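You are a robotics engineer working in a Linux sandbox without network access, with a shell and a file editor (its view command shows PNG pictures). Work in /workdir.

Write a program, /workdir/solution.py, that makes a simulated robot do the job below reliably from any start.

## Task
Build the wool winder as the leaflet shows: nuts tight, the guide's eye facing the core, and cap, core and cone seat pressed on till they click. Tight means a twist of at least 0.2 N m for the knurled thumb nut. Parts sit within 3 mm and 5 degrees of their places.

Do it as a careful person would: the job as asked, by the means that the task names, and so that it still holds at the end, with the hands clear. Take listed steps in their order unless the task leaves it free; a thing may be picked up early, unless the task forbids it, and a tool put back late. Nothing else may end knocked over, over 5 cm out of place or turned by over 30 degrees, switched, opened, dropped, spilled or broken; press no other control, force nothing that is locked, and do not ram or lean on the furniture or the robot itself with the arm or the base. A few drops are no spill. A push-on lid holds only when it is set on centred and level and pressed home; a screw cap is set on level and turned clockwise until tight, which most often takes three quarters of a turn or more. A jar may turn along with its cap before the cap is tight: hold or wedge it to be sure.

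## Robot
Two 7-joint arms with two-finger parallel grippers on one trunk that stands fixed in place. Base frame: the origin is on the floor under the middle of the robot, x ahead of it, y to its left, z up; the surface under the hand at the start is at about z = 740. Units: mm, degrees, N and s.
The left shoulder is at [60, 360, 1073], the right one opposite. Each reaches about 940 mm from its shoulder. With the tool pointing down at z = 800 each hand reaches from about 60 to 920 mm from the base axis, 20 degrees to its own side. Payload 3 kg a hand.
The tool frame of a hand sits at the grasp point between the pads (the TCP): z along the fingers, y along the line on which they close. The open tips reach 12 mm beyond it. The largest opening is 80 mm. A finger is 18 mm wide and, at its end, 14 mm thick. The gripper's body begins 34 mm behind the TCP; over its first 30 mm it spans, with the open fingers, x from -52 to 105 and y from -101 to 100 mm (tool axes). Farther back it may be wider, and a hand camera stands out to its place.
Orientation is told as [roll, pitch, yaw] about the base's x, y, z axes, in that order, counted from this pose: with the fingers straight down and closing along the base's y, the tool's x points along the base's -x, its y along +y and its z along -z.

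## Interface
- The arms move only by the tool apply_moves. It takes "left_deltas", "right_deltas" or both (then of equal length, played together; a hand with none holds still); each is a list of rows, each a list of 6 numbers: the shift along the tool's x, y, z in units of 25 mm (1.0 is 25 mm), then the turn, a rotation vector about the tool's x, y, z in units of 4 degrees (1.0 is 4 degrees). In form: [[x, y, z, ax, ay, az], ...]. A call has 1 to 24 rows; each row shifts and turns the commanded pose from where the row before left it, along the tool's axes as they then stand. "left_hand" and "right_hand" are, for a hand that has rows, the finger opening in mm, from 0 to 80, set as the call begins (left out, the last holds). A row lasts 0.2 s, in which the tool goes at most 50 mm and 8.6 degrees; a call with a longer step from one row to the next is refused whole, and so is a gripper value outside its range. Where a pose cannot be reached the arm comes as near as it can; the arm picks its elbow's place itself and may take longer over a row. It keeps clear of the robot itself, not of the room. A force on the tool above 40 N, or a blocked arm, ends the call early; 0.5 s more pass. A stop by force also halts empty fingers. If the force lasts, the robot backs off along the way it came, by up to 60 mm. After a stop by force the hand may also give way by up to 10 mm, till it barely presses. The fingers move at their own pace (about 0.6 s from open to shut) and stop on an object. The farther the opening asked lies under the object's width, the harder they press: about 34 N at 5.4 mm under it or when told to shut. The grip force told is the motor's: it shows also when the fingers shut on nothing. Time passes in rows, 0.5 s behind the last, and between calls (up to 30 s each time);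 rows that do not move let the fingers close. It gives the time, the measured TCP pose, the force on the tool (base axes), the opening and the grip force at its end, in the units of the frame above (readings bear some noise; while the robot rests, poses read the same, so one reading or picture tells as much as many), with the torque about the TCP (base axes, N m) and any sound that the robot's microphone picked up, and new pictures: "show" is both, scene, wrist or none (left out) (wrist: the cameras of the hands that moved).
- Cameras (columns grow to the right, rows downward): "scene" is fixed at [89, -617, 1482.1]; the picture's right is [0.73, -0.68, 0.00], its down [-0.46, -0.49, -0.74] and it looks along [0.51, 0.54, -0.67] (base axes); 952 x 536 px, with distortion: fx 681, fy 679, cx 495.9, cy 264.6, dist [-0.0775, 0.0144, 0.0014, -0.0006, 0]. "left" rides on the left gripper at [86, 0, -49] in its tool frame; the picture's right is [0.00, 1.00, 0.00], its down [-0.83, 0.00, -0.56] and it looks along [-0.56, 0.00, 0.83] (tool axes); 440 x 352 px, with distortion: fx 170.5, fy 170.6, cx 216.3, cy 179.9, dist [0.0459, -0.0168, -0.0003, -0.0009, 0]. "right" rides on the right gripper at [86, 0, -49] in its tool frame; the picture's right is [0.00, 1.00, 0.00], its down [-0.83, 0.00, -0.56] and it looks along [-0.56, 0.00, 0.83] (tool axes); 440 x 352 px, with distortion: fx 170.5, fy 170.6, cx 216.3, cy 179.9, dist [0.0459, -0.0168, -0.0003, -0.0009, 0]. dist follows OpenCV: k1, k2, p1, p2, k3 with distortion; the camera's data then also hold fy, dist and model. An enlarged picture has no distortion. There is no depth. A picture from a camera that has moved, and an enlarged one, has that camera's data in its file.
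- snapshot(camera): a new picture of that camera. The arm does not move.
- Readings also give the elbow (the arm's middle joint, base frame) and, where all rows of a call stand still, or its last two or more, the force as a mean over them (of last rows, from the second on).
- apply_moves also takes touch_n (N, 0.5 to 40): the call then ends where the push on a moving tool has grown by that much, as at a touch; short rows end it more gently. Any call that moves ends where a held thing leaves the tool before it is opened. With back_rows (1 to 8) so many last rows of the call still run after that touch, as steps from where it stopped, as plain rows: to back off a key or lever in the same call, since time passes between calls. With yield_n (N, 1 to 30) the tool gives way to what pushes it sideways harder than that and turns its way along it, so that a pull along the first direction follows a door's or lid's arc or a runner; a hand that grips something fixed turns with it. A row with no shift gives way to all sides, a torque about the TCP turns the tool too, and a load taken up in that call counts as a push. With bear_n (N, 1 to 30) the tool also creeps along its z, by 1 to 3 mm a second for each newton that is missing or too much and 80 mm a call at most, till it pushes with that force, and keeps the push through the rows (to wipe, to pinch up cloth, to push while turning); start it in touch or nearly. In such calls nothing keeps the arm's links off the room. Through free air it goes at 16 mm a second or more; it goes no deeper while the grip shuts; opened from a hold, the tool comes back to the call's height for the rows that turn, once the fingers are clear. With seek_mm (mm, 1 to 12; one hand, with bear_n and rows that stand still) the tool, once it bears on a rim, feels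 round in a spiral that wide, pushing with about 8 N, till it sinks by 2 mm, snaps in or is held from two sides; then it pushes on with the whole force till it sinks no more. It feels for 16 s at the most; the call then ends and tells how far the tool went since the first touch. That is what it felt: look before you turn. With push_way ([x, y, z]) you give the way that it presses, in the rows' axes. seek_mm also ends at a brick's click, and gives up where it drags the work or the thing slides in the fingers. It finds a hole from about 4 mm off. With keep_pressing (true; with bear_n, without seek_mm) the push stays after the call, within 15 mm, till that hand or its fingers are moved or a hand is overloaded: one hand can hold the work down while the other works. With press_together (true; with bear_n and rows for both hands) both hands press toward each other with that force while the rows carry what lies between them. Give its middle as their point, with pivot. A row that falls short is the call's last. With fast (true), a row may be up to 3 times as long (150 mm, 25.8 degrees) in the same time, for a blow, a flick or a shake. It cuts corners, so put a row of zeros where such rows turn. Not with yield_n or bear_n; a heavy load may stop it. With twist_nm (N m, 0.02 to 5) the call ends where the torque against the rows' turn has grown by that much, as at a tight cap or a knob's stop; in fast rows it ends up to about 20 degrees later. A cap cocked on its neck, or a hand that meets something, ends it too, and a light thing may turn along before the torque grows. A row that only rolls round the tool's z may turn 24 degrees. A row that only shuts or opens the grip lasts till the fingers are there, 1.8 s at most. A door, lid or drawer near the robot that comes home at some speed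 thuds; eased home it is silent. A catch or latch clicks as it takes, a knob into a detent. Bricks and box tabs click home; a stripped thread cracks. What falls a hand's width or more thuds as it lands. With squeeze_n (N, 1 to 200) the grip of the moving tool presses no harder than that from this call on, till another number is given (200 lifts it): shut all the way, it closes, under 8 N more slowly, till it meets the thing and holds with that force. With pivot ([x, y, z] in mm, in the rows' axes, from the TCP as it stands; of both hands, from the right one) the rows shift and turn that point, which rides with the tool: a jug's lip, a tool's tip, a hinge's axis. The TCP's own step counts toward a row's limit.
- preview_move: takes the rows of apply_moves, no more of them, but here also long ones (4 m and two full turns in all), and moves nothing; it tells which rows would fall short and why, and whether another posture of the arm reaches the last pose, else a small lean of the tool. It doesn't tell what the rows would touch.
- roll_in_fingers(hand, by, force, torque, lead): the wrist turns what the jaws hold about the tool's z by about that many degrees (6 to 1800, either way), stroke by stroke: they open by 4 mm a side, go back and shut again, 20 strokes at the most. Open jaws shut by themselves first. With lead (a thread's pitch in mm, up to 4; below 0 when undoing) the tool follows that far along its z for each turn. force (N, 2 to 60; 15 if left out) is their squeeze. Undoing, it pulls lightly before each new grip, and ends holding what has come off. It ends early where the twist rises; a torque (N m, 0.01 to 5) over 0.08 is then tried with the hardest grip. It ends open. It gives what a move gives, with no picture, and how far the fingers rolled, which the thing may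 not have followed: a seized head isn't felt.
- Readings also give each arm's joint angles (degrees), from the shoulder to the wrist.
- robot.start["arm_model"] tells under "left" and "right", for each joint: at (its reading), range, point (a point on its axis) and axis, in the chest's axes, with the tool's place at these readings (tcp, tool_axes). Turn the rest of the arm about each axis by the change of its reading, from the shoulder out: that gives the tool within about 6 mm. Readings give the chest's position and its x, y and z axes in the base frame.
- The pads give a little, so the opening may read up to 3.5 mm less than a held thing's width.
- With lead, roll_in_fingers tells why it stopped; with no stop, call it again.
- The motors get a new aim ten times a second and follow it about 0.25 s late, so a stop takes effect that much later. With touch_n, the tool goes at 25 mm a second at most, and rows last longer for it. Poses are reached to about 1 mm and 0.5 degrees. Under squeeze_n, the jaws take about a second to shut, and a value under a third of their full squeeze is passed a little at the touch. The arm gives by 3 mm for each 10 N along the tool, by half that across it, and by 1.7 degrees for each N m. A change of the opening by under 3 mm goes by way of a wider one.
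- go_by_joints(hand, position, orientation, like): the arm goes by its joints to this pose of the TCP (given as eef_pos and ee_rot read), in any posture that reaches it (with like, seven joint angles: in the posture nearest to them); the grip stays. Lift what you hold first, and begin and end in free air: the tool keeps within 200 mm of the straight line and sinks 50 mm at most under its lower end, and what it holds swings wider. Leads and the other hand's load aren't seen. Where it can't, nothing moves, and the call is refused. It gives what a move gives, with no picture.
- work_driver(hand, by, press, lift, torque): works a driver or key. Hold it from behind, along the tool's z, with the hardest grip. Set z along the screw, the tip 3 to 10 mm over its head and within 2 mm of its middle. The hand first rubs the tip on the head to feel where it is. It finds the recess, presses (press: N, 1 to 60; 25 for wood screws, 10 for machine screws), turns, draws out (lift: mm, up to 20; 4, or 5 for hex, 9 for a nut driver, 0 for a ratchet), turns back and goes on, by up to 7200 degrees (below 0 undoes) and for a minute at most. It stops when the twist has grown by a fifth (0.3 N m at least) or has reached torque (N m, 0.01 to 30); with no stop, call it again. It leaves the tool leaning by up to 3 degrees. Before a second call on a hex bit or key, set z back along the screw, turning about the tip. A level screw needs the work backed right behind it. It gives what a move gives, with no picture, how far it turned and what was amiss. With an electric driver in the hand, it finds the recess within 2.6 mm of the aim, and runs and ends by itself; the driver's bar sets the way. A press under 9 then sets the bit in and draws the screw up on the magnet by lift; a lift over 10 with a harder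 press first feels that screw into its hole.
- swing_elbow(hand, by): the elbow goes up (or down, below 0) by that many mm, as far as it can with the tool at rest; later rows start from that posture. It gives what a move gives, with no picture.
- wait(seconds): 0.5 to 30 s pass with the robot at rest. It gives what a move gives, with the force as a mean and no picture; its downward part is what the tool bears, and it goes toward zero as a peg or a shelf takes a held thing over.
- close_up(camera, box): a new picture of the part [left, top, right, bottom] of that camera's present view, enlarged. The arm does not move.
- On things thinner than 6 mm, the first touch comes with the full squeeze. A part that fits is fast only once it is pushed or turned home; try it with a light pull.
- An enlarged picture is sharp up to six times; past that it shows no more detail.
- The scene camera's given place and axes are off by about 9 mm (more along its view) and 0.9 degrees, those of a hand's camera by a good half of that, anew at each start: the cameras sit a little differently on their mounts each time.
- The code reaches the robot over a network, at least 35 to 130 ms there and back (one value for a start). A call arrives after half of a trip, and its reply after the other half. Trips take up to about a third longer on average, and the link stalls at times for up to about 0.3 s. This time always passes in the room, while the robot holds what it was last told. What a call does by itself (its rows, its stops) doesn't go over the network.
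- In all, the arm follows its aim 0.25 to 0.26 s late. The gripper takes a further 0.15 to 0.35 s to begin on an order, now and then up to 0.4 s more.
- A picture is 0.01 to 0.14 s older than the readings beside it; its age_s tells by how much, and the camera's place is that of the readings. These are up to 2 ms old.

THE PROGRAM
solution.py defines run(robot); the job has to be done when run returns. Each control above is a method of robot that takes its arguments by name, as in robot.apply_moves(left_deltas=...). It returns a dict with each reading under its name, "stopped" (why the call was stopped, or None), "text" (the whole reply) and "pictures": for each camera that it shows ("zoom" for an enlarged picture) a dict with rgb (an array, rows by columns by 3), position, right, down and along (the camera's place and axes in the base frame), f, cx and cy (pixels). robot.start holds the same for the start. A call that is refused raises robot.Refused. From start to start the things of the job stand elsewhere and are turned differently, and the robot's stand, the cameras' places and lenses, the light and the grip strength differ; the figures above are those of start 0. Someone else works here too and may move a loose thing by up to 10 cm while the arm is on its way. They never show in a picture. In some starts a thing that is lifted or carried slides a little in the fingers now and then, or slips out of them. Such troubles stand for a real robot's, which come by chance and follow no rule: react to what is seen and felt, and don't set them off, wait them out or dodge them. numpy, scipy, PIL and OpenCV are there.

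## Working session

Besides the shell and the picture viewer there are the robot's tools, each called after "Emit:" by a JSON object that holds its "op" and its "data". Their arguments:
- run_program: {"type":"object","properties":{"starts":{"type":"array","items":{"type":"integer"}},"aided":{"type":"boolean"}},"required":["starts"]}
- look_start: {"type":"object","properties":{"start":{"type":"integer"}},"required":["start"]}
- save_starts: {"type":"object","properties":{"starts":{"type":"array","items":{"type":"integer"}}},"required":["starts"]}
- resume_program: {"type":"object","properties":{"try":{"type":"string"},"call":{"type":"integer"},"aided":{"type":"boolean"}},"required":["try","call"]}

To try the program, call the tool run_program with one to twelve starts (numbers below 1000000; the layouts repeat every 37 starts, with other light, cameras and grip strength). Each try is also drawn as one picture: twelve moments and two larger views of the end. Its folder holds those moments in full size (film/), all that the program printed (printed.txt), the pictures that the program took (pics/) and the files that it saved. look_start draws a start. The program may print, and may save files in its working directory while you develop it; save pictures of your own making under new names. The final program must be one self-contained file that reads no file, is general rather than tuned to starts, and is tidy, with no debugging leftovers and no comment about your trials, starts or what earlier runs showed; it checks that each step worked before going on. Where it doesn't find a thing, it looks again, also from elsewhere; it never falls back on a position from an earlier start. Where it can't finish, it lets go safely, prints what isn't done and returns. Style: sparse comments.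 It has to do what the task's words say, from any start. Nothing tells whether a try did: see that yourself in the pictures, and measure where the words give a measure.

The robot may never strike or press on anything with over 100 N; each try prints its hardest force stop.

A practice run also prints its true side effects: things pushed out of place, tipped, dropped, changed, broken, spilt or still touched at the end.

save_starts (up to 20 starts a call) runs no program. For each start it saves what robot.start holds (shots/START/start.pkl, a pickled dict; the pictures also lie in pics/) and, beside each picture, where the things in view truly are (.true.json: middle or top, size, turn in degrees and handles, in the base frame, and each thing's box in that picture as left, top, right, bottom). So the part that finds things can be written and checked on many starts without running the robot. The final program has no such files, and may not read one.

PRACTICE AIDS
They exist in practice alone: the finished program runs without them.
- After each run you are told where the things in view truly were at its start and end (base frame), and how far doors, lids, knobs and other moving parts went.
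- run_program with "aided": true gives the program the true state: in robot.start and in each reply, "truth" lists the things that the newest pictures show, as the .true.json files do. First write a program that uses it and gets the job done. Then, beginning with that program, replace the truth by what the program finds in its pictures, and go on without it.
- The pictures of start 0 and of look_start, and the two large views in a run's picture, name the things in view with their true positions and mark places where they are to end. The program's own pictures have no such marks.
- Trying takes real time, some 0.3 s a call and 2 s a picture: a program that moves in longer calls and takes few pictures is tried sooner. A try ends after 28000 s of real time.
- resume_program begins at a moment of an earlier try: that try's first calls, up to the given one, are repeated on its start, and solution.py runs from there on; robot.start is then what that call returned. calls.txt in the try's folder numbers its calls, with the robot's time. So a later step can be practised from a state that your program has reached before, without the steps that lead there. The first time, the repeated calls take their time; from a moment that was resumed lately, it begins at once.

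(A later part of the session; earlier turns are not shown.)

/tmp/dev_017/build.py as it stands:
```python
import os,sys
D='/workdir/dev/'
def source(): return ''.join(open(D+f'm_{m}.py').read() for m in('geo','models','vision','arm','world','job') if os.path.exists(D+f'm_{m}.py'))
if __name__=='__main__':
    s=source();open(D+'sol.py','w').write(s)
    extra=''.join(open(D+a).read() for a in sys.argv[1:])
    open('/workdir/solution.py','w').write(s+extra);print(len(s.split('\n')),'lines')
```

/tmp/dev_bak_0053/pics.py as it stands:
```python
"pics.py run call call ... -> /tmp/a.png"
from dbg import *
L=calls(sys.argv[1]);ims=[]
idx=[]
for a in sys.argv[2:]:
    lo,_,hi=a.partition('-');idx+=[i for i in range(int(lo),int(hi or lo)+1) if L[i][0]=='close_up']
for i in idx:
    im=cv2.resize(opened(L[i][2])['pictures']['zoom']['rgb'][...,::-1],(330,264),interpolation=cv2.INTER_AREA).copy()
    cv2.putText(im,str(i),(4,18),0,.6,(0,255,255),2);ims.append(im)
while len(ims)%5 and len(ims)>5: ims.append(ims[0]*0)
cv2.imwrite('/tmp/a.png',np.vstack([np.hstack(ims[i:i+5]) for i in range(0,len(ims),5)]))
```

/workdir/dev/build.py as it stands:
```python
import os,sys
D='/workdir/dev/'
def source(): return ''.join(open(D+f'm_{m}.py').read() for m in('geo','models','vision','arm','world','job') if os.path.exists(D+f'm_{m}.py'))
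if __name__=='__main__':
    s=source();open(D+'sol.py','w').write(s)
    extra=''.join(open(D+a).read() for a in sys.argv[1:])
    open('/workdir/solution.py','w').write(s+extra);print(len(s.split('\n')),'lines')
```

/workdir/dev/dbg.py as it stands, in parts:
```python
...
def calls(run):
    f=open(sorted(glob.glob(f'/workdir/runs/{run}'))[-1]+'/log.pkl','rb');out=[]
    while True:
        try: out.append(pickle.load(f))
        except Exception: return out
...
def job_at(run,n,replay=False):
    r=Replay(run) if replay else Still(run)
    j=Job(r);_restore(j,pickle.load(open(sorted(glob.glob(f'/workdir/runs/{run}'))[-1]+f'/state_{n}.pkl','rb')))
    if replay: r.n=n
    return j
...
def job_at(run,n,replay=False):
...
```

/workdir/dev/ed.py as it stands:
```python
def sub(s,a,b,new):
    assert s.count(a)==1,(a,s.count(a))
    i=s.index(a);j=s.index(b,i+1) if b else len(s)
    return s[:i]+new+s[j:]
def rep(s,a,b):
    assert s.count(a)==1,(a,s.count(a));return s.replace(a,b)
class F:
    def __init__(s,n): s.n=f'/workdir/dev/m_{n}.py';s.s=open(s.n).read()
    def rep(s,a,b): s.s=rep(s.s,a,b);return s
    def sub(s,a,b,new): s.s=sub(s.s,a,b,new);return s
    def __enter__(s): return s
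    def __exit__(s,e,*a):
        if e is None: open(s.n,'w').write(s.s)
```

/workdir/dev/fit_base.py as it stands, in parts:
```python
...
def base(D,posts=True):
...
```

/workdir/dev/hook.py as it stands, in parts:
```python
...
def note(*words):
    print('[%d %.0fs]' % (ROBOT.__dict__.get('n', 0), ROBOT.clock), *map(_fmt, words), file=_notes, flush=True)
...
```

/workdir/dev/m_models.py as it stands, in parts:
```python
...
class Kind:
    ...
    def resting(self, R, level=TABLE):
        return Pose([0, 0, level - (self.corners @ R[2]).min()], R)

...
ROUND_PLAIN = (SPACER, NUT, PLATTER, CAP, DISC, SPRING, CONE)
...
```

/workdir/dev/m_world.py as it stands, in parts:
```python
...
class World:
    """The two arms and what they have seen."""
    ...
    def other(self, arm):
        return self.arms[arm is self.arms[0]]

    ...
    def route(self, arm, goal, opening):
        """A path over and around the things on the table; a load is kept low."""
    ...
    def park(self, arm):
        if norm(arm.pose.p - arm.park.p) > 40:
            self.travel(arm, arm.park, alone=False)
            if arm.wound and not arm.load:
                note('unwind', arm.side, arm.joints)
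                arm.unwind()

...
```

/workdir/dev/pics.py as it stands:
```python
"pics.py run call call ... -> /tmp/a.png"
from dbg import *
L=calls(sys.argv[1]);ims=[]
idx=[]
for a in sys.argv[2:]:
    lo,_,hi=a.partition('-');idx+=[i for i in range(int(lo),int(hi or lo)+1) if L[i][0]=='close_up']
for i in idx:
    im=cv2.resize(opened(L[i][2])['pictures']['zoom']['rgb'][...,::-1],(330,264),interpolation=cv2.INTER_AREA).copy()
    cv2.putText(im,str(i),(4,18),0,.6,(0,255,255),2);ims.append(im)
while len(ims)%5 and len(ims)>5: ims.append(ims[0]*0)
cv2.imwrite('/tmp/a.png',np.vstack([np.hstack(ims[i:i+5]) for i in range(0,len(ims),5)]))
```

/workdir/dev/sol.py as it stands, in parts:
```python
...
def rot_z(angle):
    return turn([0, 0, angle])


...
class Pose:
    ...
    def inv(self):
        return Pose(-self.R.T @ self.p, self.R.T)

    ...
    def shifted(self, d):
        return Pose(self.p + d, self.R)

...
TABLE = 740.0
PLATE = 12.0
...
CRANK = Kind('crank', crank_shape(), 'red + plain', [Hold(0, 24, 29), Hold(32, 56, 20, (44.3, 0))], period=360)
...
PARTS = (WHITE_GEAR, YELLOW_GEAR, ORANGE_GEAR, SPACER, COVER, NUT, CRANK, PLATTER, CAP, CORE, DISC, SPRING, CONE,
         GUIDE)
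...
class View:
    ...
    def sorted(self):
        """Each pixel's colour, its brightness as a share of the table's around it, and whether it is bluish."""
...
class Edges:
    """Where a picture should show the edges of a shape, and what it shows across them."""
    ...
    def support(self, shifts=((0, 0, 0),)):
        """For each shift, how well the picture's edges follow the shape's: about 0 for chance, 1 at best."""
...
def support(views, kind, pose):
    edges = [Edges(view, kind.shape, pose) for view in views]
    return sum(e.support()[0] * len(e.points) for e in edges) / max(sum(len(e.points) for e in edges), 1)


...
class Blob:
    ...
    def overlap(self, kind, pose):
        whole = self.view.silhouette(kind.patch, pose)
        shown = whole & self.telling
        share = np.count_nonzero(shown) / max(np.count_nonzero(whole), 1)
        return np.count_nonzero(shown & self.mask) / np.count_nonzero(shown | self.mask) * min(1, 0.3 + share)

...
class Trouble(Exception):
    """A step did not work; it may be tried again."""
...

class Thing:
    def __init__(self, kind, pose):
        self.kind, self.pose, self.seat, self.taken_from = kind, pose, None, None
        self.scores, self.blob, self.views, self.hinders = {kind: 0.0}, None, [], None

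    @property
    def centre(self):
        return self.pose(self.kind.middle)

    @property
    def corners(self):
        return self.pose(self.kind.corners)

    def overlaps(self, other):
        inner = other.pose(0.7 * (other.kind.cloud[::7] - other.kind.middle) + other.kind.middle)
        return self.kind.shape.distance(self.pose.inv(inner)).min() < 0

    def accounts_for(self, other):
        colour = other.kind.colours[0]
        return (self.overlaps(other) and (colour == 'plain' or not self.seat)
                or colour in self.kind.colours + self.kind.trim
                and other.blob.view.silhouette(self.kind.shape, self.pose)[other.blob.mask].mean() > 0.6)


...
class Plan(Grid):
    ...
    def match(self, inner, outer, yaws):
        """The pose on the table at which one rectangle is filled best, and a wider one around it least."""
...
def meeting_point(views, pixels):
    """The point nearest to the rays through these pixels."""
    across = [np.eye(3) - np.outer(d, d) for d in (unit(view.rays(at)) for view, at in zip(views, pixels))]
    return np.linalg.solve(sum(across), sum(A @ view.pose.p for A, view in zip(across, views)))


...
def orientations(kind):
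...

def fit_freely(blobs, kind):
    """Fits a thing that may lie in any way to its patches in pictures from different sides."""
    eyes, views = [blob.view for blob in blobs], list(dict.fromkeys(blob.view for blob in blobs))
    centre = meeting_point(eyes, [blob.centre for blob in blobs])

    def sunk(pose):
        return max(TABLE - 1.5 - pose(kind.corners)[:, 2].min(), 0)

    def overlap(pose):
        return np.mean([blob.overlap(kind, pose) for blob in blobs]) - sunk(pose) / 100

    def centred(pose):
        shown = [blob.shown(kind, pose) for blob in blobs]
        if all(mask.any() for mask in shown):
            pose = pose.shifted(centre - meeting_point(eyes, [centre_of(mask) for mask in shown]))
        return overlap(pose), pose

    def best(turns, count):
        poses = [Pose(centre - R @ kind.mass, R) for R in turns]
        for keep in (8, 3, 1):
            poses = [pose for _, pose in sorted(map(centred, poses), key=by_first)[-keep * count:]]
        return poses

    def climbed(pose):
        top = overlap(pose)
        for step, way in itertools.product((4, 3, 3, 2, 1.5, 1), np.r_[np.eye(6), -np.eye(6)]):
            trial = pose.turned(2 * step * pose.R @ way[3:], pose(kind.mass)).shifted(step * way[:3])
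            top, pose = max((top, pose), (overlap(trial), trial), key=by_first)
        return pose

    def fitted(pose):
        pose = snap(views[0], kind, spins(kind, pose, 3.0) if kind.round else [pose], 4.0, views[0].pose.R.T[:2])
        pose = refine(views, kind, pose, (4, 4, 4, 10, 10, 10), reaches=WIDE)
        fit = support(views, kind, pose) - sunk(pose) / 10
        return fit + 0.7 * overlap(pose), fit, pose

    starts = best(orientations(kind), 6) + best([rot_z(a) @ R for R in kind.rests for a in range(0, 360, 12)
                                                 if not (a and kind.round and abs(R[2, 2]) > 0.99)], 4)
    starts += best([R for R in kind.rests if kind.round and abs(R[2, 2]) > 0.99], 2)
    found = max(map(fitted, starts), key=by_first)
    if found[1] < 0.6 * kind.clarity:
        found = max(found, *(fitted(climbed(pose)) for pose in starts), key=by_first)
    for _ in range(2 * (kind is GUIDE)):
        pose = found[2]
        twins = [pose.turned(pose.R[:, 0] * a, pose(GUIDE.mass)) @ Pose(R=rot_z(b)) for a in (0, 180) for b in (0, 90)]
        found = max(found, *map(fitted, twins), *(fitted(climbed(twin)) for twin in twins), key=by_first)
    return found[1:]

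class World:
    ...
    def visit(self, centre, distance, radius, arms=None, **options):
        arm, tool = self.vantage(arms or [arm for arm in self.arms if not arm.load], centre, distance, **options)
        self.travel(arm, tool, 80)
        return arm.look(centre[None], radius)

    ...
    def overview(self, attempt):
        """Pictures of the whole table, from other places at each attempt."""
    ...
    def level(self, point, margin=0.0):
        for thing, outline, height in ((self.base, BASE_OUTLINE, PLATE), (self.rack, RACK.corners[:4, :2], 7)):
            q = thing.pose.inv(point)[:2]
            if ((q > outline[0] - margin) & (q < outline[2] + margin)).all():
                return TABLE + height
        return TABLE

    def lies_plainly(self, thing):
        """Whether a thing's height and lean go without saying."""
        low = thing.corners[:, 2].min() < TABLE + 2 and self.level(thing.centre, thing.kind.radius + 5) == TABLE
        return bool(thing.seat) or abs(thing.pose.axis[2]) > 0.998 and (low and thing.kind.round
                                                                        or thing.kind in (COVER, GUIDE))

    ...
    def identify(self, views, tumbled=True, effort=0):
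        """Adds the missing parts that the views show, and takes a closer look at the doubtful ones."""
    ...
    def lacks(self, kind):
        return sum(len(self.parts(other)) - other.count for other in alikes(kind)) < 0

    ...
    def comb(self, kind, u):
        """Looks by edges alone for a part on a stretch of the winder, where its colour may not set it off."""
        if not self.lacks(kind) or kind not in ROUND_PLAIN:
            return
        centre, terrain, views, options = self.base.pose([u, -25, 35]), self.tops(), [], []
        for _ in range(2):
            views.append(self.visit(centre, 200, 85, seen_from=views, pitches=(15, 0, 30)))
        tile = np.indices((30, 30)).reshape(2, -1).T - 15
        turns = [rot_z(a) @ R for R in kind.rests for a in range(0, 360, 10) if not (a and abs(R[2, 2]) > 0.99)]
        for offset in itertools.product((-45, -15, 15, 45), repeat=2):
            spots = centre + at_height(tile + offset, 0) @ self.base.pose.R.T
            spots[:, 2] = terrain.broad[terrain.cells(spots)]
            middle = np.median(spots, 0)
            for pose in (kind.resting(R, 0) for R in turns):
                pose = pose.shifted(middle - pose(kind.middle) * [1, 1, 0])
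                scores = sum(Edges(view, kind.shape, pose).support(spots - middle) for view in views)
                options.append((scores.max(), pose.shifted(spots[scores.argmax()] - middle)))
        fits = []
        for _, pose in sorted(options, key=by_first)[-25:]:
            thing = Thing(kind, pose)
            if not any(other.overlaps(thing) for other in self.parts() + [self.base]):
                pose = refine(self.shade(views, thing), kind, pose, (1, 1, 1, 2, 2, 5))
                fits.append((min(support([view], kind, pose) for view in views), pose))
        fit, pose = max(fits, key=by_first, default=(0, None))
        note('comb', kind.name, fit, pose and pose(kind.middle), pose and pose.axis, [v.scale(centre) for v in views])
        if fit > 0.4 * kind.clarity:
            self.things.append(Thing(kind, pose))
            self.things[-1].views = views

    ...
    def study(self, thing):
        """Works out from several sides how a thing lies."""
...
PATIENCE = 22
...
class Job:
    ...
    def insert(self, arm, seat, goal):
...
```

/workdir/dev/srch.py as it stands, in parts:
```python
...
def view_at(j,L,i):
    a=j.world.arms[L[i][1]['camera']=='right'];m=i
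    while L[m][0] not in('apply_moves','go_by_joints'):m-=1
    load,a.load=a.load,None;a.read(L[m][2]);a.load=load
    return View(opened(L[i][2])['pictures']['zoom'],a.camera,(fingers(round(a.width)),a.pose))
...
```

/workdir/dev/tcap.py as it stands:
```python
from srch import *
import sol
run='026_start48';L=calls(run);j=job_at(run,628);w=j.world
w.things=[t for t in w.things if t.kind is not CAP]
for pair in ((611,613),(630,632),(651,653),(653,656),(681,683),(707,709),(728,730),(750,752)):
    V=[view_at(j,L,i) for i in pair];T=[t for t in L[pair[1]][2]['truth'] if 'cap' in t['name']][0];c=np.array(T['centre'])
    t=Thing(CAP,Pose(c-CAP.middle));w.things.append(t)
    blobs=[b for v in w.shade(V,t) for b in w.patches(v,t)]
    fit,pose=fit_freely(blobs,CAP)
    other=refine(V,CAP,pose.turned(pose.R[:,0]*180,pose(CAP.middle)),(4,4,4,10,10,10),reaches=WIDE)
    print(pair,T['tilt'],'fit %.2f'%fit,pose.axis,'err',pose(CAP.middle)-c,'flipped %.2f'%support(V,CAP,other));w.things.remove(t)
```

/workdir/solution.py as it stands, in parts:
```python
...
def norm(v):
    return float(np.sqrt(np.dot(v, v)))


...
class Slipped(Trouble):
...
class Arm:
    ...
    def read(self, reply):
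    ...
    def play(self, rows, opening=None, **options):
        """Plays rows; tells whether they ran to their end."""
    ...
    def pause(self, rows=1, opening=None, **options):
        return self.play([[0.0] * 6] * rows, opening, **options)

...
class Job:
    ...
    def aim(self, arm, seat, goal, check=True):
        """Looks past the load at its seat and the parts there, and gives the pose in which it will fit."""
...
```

```bash
cd /workdir/dev; export OMP_NUM_THREADS=1 OPENBLAS_NUM_THREADS=1; python tstudy.py nut cap spacer disc spring platter cone > /tmp/before.txt 2>&1; python - <<'E'
import sys;sys.path.insert(0,'/workdir/dev')
from ed import F
with F('world') as f:
    f.rep("""    def climbed(pose):
""","""    def sharpest(turns, count):
        options = []
        for _, pose in (centred(Pose(centre - R @ kind.mass, R)) for R in turns):
            scores = np.mean([Edges(view, kind.shape, pose).support(NUDGES) for view in views], 0)
            options.append((scores.max() + overlap(pose), pose.shifted(NUDGES[scores.argmax()])))
        return [pose for _, pose in sorted(options, key=by_first)[-count:]]

    def climbed(pose):
""")
    f.sub("    starts = best(orientations(kind), 6)","    found = max(map(fitted","""    starts = best(orientations(kind), 6) + best(lying(kind, 12), 4)
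    starts += sharpest(lying(kind, 10), 4) if kind in ROUND_PLAIN else []
    starts += best([R for R in kind.rests if kind.round and abs(R[2, 2]) > 0.99], 2)
""")
    f.rep("""def fit_freely(""",'''def lying(kind, step):
    """The ways to lie on a flat surface, turned about the upright in steps where that makes a difference."""
    return [rot_z(a) @ R for R in kind.rests for a in range(0, 360, step)
            if not (a and kind.round and abs(R[2, 2]) > 0.99)]


def fit_freely(''')
    f.rep("        turns = [rot_z(a) @ R for R in kind.rests for a in range(0, 360, 10) if not (a and abs(R[2, 2]) > 0.99)]\n","")
    f.rep("(kind.resting(R, 0) for R in turns)","(kind.resting(R, 0) for R in lying(kind, 10))")
    f.rep("class Thing:","NUDGES = 0.7 * (np.indices((7, 7, 7)).reshape(3, -1).T - 3)\n\n\nclass Thing:")
E
python build.py hook.py; python tcap.py;  python tstudy.py nut cap spacer disc spring platter cone > /tmp/after.txt 2>&1; paste <(cut -d' ' -f1,4- /tmp/before.txt) <(sed 's/.*fit/fit/' /tmp/after.txt)
```

```text
2396 lines
(611, 613) 88 fit 0.56 [ 0.96 -0.26  0.05] err [-0.18 -0.49 -0.25] flipped 0.24
(630, 632) 88 fit 0.69 [-1.   -0.01  0.06] err [ 0.62 -0.28  0.27] flipped 0.43
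(651, 653) 88 fit 0.65 [1.   0.   0.05] err [ 0.48  0.19 -0.25] flipped 0.47
(653, 656) 88 fit 0.57 [ 1.   -0.02  0.01] err [-0.05  0.11 -0.06] flipped 0.27
(681, 683) 0 fit 0.64 [0.   0.01 1.  ] err [-0.18  0.51  0.36] flipped 0.56
(707, 709) 90 fit 0.70 [0.5  0.87 0.01] err [ 0.29 -0.44  0.13] flipped 0.57
(728, 730) 90 fit 0.70 [0.49 0.87 0.02] err [ 0.53 -0.95 -0.36] flipped 0.52
(750, 752) 0 fit 0.65 [0.02 0.01 1.  ] err [-0.17 -0.08  0.35] flipped 0.57
2 tension spring tilt 90 fit 0.77 err 0.7 dtilt 0  0.4s 	fit 0.77 err 0.7 dtilt 0  0.6s 
6 axle cap tilt 0 fit 0.63 err 0.8 dtilt 1  0.5s 	fit 0.63 err 0.8 dtilt 1  0.7s 
7 axle cap tilt 88 fit 0.67 err 0.5 dtilt 1  0.4s 	fit 0.67 err 0.5 dtilt 1  0.7s 
8 axle cap tilt 0 fit 0.46 err 1.8 dtilt 1  0.9s 	fit 0.46 err 1.8 dtilt 1  1.3s 
13 thumb nut tilt 180 fit 0.43 err 3.4 dtilt 149  0.9s BAD	fit 0.43 err 3.4 dtilt 149  1.3s BAD
14 thumb nut tilt 180 fit 0.67 err 1.3 dtilt 3  0.4s 	fit 0.67 err 1.3 dtilt 3  0.7s 
15 axle cap tilt 0 fit 0.69 err 0.4 dtilt 2  0.5s 	fit 0.69 err 0.4 dtilt 2  0.7s 
17 thumb nut tilt 180 fit 0.73 err 1.0 dtilt 2  0.5s 	fit 0.73 err 1.0 dtilt 2  0.8s 
19 spacer tilt 90 fit 0.78 err 1.2 dtilt 1  0.4s 	fit 0.78 err 1.2 dtilt 1  0.5s 
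20 spacer tilt 0 fit 0.86 err 0.6 dtilt 0  0.3s 	fit 0.86 err 0.6 dtilt 0  0.5s 
23 spacer tilt 0 fit 0.78 err 0.6 dtilt 0  0.8s 	fit 0.78 err 0.6 dtilt 0  1.0s 
24 spacer tilt 0 fit 0.72 err 0.3 dtilt 0  0.4s 	fit 0.72 err 0.3 dtilt 0  0.5s 
32 axle cap tilt 88 fit 0.57 err 1.4 dtilt 1  0.9s 	fit 0.58 err 1.4 dtilt 1  1.3s 
33 axle cap tilt 0 fit 0.61 err 0.5 dtilt 2  0.5s 	fit 0.61 err 0.5 dtilt 2  0.8s 
34 thumb nut tilt 0 fit 0.77 err 0.2 dtilt 2  0.5s 	fit 0.77 err 0.2 dtilt 2  0.8s 
35 tension disc tilt 0 fit 0.95 err 0.7 dtilt 1  0.3s 	fit 0.95 err 0.7 dtilt 1  0.5s 
39 thumb nut tilt 0 fit 0.60 err 0.8 dtilt 3  0.4s 	fit 0.60 err 0.8 dtilt 3  0.8s 
40 thumb nut tilt 0 fit 0.49 err 6.3 dtilt 5  0.9s BAD	fit 0.69 err 0.7 dtilt 0  0.7s 
42 platter tilt 130 fit 0.68 err 1.3 dtilt 0  0.5s 	fit 0.68 err 1.3 dtilt 0  0.9s 
43 tension spring tilt 0 fit 0.63 err 2.0 dtilt 2  0.4s 	fit 0.63 err 2.0 dtilt 2  0.5s 
47 tension spring tilt 0 fit 0.73 err 1.5 dtilt 9  0.4s BAD	fit 0.73 err 1.5 dtilt 9  0.6s BAD
64 spacer tilt 90 fit 0.72 err 1.3 dtilt 1  0.3s 	fit 0.72 err 1.3 dtilt 1  0.4s 
65 spacer tilt 180 fit 0.63 err 1.4 dtilt 3  0.7s 	fit 0.64 err 1.4 dtilt 3  0.9s 
70 thumb nut tilt 0 fit 0.67 err 0.5 dtilt 3  0.4s 	fit 0.68 err 0.5 dtilt 2  0.7s 
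94 spacer tilt 90 fit 0.78 err 0.6 dtilt 1  0.3s 	fit 0.78 err 0.6 dtilt 1  0.4s 
95 spacer tilt 180 fit 0.89 err 0.5 dtilt 0  0.7s 	fit 0.91 err 0.5 dtilt 0  0.5s 
103 tension spring tilt 0 fit 0.69 err 0.9 dtilt 6  0.4s 	fit 0.69 err 0.9 dtilt 6  0.5s 
```

```bash
cd /workdir/dev; export OMP_NUM_THREADS=1 OPENBLAS_NUM_THREADS=1; python pics.py 026_start48 244-251 ; cp /tmp/a.png /tmp/b.png; python pics.py 026_start56 224-251; python - <<'E'
import cv2,numpy as np
a,b=cv2.imread('/tmp/a.png'),cv2.imread('/tmp/b.png');b=np.pad(b,((0,0),(0,a.shape[1]-b.shape[1]),(0,0)));cv2.imwrite('/tmp/a.png',np.vstack([b,a]))
E
awk -F'[][ ]' '$2>=222 && $2<=300 || $2>=382 && $2<=399' /workdir/runs/026_start56/notes.txt | sed -E 's/ +/ /g' | cut -c1-170; grep -E "comb" /workdir/runs/026_start{47,54,55}/notes.txt | sed -E 's/ +/ /g' | cut -c14-170
```

```text
[222 459s] TROUBLE Slipped('dropped on purpose') ((left [624.1 176.5 819.6] None) (right [ 428.4 -480.1 1030. ] None))
[224 463s] search thumb nut 0
[236 491s] study () None None
[237 497s] == fit thumb nut
[239 501s] examine thumb nut ((thumb nut 0.0) (tension disc 0.0)) [-0.82 1.64 -0. ]
[248 517s] study () None None
[248 517s] TROUBLE Trouble('the thumb nut could not be taken') ((left [745.6 195.6 818.2] None) (right [ 429.4 -480.8 1029.4] None))
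[249 520s] search thumb nut 0
[277 567s] study () None None
[278 570s] == fit thumb nut
[280 574s] examine thumb nut ((thumb nut 0.78) (tension disc 0.45)) [ 0.93 -0.14 0.09]
[280 574s] grasp left thumb nut tcp in part [ 0. 0. 15.2] lean 0.0 roll (614.23 -20.46) q7 -52.3
[283 578s] shut 25.6 error [-0.1 0.3 -0.28] force [-0.2 -0.9 -0.6]
[285 580s] load (0.78 0.72) [ 0.19 0.24 -0.22] [-0.05 -0.07 0. ]
[285 580s] base shift True [-0.56 0.34 -0. ]
[289 584s] lowered 15.85 force [-0.7 0.2 -0.2] off [-0.7 -0.27]
[290 592s] sought 13.25 force [-1.3 0.2 1.9] off [ 1.97 -1.47] clock: 591.6
[291 593s] lowered 13.25 force [0.1 1.4 1. ] off [ 1.89 -1.38]
[292 610s] sought 11.75 force [2. 0. 7.3] off [ 0.33 -1.3 ] clock: 609.7
[293 611s] TROUBLE Trouble('the thumb nut did not go on') ((left [619.8 206.3 822.1] None) (right [ 430.3 -478. 1030.3] None))
[295 613s] load (0.77 0.62) [ 0.25 0.18 -0.42] [-0.06 -1.98 0. ]
[299 617s] set down thumb nut 0.33 [439.3 199.26 748.43]
[382 797s] == fit thumb nut
[384 802s] examine thumb nut ((thumb nut 0.33) (tension disc 0.93)) [-0.82 -0.45 -0.17]
[384 802s] == fit thumb nut
[386 805s] examine thumb nut ((thumb nut 0.53) (tension disc 0.96)) [0.29 0.48 0.05]
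[386 805s] == fit thumb nut
[388 809s] examine thumb nut ((thumb nut 0.67) (tension disc 0.38)) [ 6.79 1.13 -0.06]
[393 820s] study ((thumb nut 0.56) (tension disc 0.44)) [471.05 48.92 747.26] [ 0.06 -0.04 1. ]
[395 830s] examine thumb nut ((thumb nut 0.31)) [0.32 0.64 0.4 ]
[395 830s] TROUBLE Trouble('the thumb nut could not be taken') ((left [473.8 46.9 797.8] None) (right [ 431.3 -480. 1029.8] None))
[397 836s] unwind left (-143.6 40.9 128.2 149.0 -34.8 63.7 9.7)
[398 842s] search thumb nut 0
/026_start47/notes.txt:[232 463s] comb thumb nut 0.7 [615.84 134.35 790.24] [-0.02 -0. 1. ] (2.08 2.07)
/026_start47/notes.txt:[484 966s] comb axle cap 0.6 [623.77 70.65 790.38] [-0.01 -0.02 1. ] (2.09 2.07)
/026_start47/notes.txt:[937 1440s] comb thumb nut 0.66 [621.95 68.45 789.5 ] [ 0. -0.01 1. ] (2.07 2.09)
/026_start47/notes.txt:[1130 1737s] comb cone seat 0.21 [620.09 -91.14 773.98] [-0.73 0. -0.68] (2.09 2.07)
/026_start54/notes.txt:[154 286s] comb thumb nut 0.65 [627.53 16.13 790.77] [-0.01 -0.01 1. ] (2.09 2.08)
/026_start54/notes.txt:[439 904s] comb axle cap 0.58 [622.08 26.29 790.37] [-0.02 -0.02 1. ] (2.08 2.07)
/026_start54/notes.txt:[489 992s] comb tension disc 0.79 [623.43 22.57 787.27] [-0. -0.02 1. ] (2.07 2.08)
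/026_start54/notes.txt:[506 1062s] comb tension disc 0.71 [623.44 22.59 787.54] [-0. -0.01 1. ] (2.09 2.08)
/026_start54/notes.txt:[552 1146s] comb tension spring 0.3 [542.09 47.88 760.81] [-0.01 -0.03 1. ] (2.08 2.08)
/026_start55/notes.txt:[112 203s] comb spacer 0.54 [597.04 33.95 775.87] [-0. 0.01 1. ] (2.08 2.07)
/026_start55/notes.txt:[275 517s] comb thumb nut 0.68 [625.7 22.81 791.57] [-0.01 0.01 1. ] (2.09 2.09)
```

View /tmp/a.png

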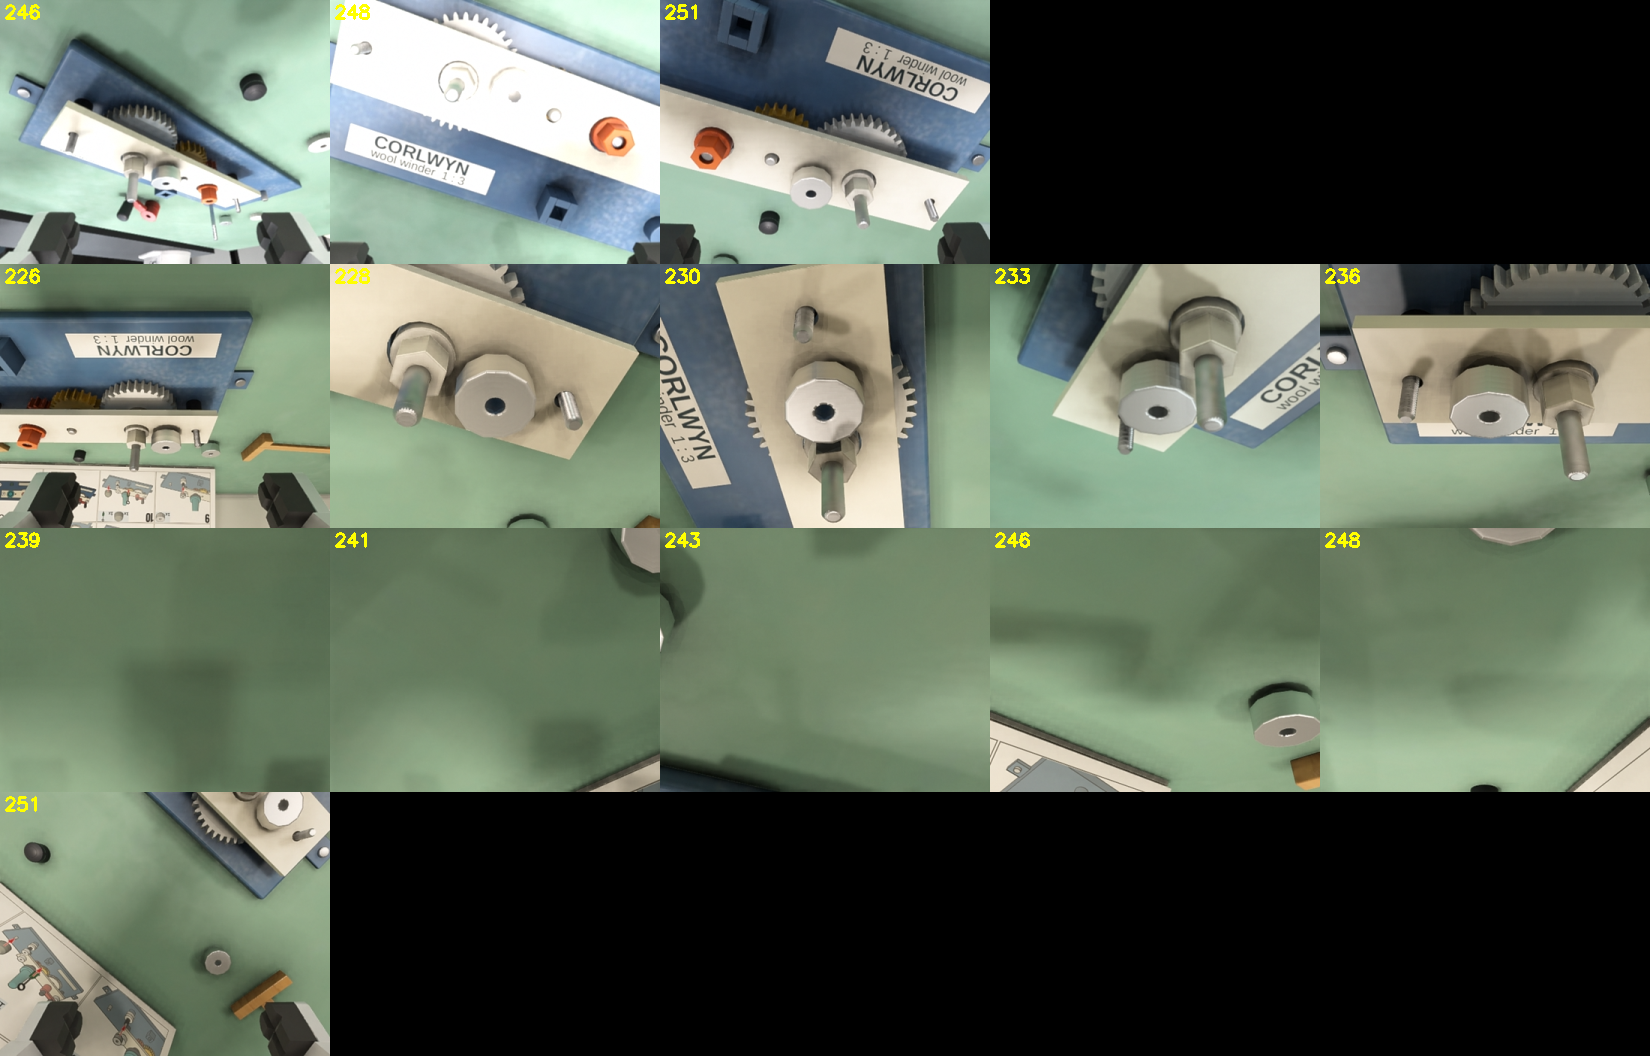

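```bash
cd /workdir/dev; export OMP_NUM_THREADS=1 OPENBLAS_NUM_THREADS=1; cat > /tmp/e.py <<'E'
import sys;sys.path.insert(0,'/workdir/dev')
from ed import F
with F('world') as f:
    f.sub("        for distance in (230, 330) * (near is not None):","    def comb(",'''        if near is not None and self.level(near, 25) == TABLE + PLATE:
            self.comb(kind, np.clip(self.base.pose.inv(near)[0], -30, 210))
        for distance in (230, 330) * (near is not None):
            if self.lacks(kind):
                views.append(self.visit(np.r_[near[:2], TABLE], distance, 0.62 * distance, seen_from=views,
                                        pitches=(20, 0, -18)))
                self.identify(views)
        if self.lacks(kind):
            self.identify(self.overview(effort + 1), effort=effort)
        for u in (-30, 80, 190) * (effort % 2):
            self.comb(kind, u)

''')
    f.rep("        for _ in range(2):\n            views.append(self.visit(centre, 200, 85","        for _ in range(3):\n            views.append(self.visit(centre, 200, 85")
    f.rep("fits.append((min(support([view], kind, pose) for view in views), pose))","fits.append((np.median([support([view], kind, pose) for view in views]), pose))")
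    f.rep("if fit > 0.4 * kind.clarity:\n            self.things.append(Thing(kind, pose))","if fit > 0.5 * kind.clarity:\n            self.things.append(Thing(kind, pose))")
    f.rep("""                    if (thing.kind is CRANK or tumbled and not self.lies_plainly(thing)) and not self.study(thing):
""","""                    clear = not tumbled or self.lies_plainly(thing) and thing.scores[thing.kind] > 0.9
                    if (thing.kind is CRANK or not clear) and not self.study(thing):
""")
with F('job') as f:
    f.rep("""        raise Trouble(f'no {kind.name} is in sight')""","""        self.tries += PATIENCE // 2
        raise Trouble(f'no {kind.name} is in sight')""")
E
python /tmp/e.py; python build.py hook.py; cat > tcomb.py <<'E'
from srch import *
import sol,re
for run in sys.argv[1:]:
    L=calls(run)
    for l in open(f'/workdir/runs/{run}/notes.txt'):
        m=re.match(r'\[(\d+) \S+ comb ([a-z ]+) ([-0-9.]+)',l)
        if not m:continue
        n=int(m[1]);kind=[k for k in PARTS if k.name==m[2]][0]
        s=max(int(f.split('state_')[1][:-4]) for f in glob.glob(f'/workdir/runs/{run}/state_*') if int(f.split('state_')[1][:-4])<n)
        j=job_at(run,s);w=j.world
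        for a in w.arms:
            if a.load:w.things.remove(a.load)
            a.load=None
        idx=[i for i in range(s,n+1) if L[i][0]=='close_up'];V=[view_at(j,L,i) for i in idx[-2:]+idx[:1]]
        it=iter(V);w.visit=lambda *a,**k:next(it);w.lacks=lambda k:True
        out=[];sol.note=lambda *a:out.append(a)
        c=meeting_point(V[:2],[v.size/2 for v in V[:2]]);w.comb(kind,w.base.pose.inv(c)[0]);o=out[-1]
        print(run,n,kind.name,'was',m[3],'now %.2f'%o[2],o[3],o[4],idx[-2:]+idx[:1],flush=True)
E
python tcomb.py 026_start48 026_start47 026_start54 026_start55
```

```text
2398 lines
026_start48 119 spacer was 0.35 now 0.82 [614.44 268.63 759.29] [ 0.8  0.6 -0. ] [117, 119, 101]
026_start48 251 thumb nut was 0.29 now 0.57 [627.36 169.02 790.9 ] [0.01 0.01 1.  ] [248, 251, 246]
026_start48 556 axle cap was 0.43 now 0.34 [628.   166.78 792.72] [ 0.47 -0.37 -0.8 ] [553, 556, 531]
026_start48 567 axle cap was 0.42 now 0.38 [618.26 172.12 791.63] [-0.61 -0.11 -0.79] [564, 567, 560]
026_start48 601 axle cap was 0.42 now 0.39 [656.56 214.85 772.52] [-1.    0.01 -0.02] [598, 601, 570]
026_start47 232 thumb nut was 0.7 now 0.70 [615.84 134.32 790.32] [-0.02 -0.    1.  ] [229, 232, 216]
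026_start47 484 axle cap was 0.6 now 0.64 [623.8   70.97 790.88] [0.01 0.03 1.  ] [481, 484, 459]
026_start47 937 thumb nut was 0.66 now 0.67 [622.05  67.09 790.84] [0.   0.01 1.  ] [934, 937, 911]
026_start47 1130 cone seat was 0.21 now 0.30 [631.25 -53.95 824.09] [-0.15 -0.99 -0.03] [1127, 1130, 1125]
026_start54 154 thumb nut was 0.65 now 0.66 [627.51  16.2  790.87] [-0.01 -0.01  1.  ] [151, 154, 149]
026_start54 439 axle cap was 0.58 now 0.64 [622.42  26.57 790.66] [0.03 0.04 1.  ] [436, 439, 404]
026_start54 489 tension disc was 0.79 now 0.81 [623.46  22.41 787.45] [-0.   -0.01  1.  ] [486, 489, 484]
026_start54 506 tension disc was 0.71 now 0.86 [623.46  22.66 787.41] [-0.   -0.02  1.  ] [503, 506, 489]
026_start54 552 tension spring was 0.3 now 0.40 [548.38  -2.79 758.09] [ 0.01  1.   -0.05] [550, 552, 548]
026_start55 112 spacer was 0.54 now 0.79 [597.25  34.09 776.1 ] [-0.   -0.01  1.  ] [109, 112, 107]
026_start55 275 thumb nut was 0.68 now 0.68 [625.59  22.61 791.56] [-0.01 -0.    1.  ] [272, 275, 242]
```

```bash
cd /workdir/dev; export OMP_NUM_THREADS=1 OPENBLAS_NUM_THREADS=1; sed -i 's/        if fit > 0.5 \* kind.clarity:/        if fit > 0.47:/' m_world.py; grep -n "if fit > 0.47" m_world.py; cat > exp6.py <<'E'
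import os
_start=int(os.getcwd().split('start')[-1])
if _start in (48,56):
    exec(open('/workdir/dev/exp5.py').read())
else:
    _rng=np.random.default_rng(_start)
    _WHEN=set(_rng.choice(20,4,replace=False).tolist());_n=[0]
    _travel=World.travel
    def _dropping(self,arm,goal,opening=None,alone=True):
        if arm.load and alone and norm((goal.p-arm.aim.p)[:2])>80:
            _n[0]+=1
            if _n[0]-1 in _WHEN:
                self.park(self.other(arm))
                rows=arm.rows(self.route(arm,goal,arm.width),32,8.3);k=int(_rng.integers(max(len(rows)//4,1),len(rows)))
                arm.play(rows[:k]);thing,arm.load=arm.load,None
                arm.play(rows[k:k+3],min(arm.held_width+12,80));arm.pause(2)
                arm.load=thing;thing.pose=arm.pose@arm.grip
                note('DROP',thing.kind.name,thing.centre,self.base.pose.inv(thing.centre))
                raise Slipped('dropped on purpose')
        return _travel(self,arm,goal,opening,alone)
    World.travel=_dropping
E
python - <<'E'
s=open('/workdir/dev/exp6.py').read();e5=open('/workdir/dev/exp5.py').read()
s=s.replace("    exec(open('/workdir/dev/exp5.py').read())\n",''.join('    '+l+'\n' for l in e5.split('\n')))
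open('/workdir/dev/exp6.py','w').write(s)
E
python build.py hook.py exp6.py; python -c "import ast;ast.parse(open('/workdir/solution.py').read())"; du -sh /workdir/runs; df -h /workdir | tail -1
```

```text
610:        if fit > 0.47:
2398 lines
1.5G	/workdir/runs
/dev/vda        252G  3.4G   78G   5% /
```

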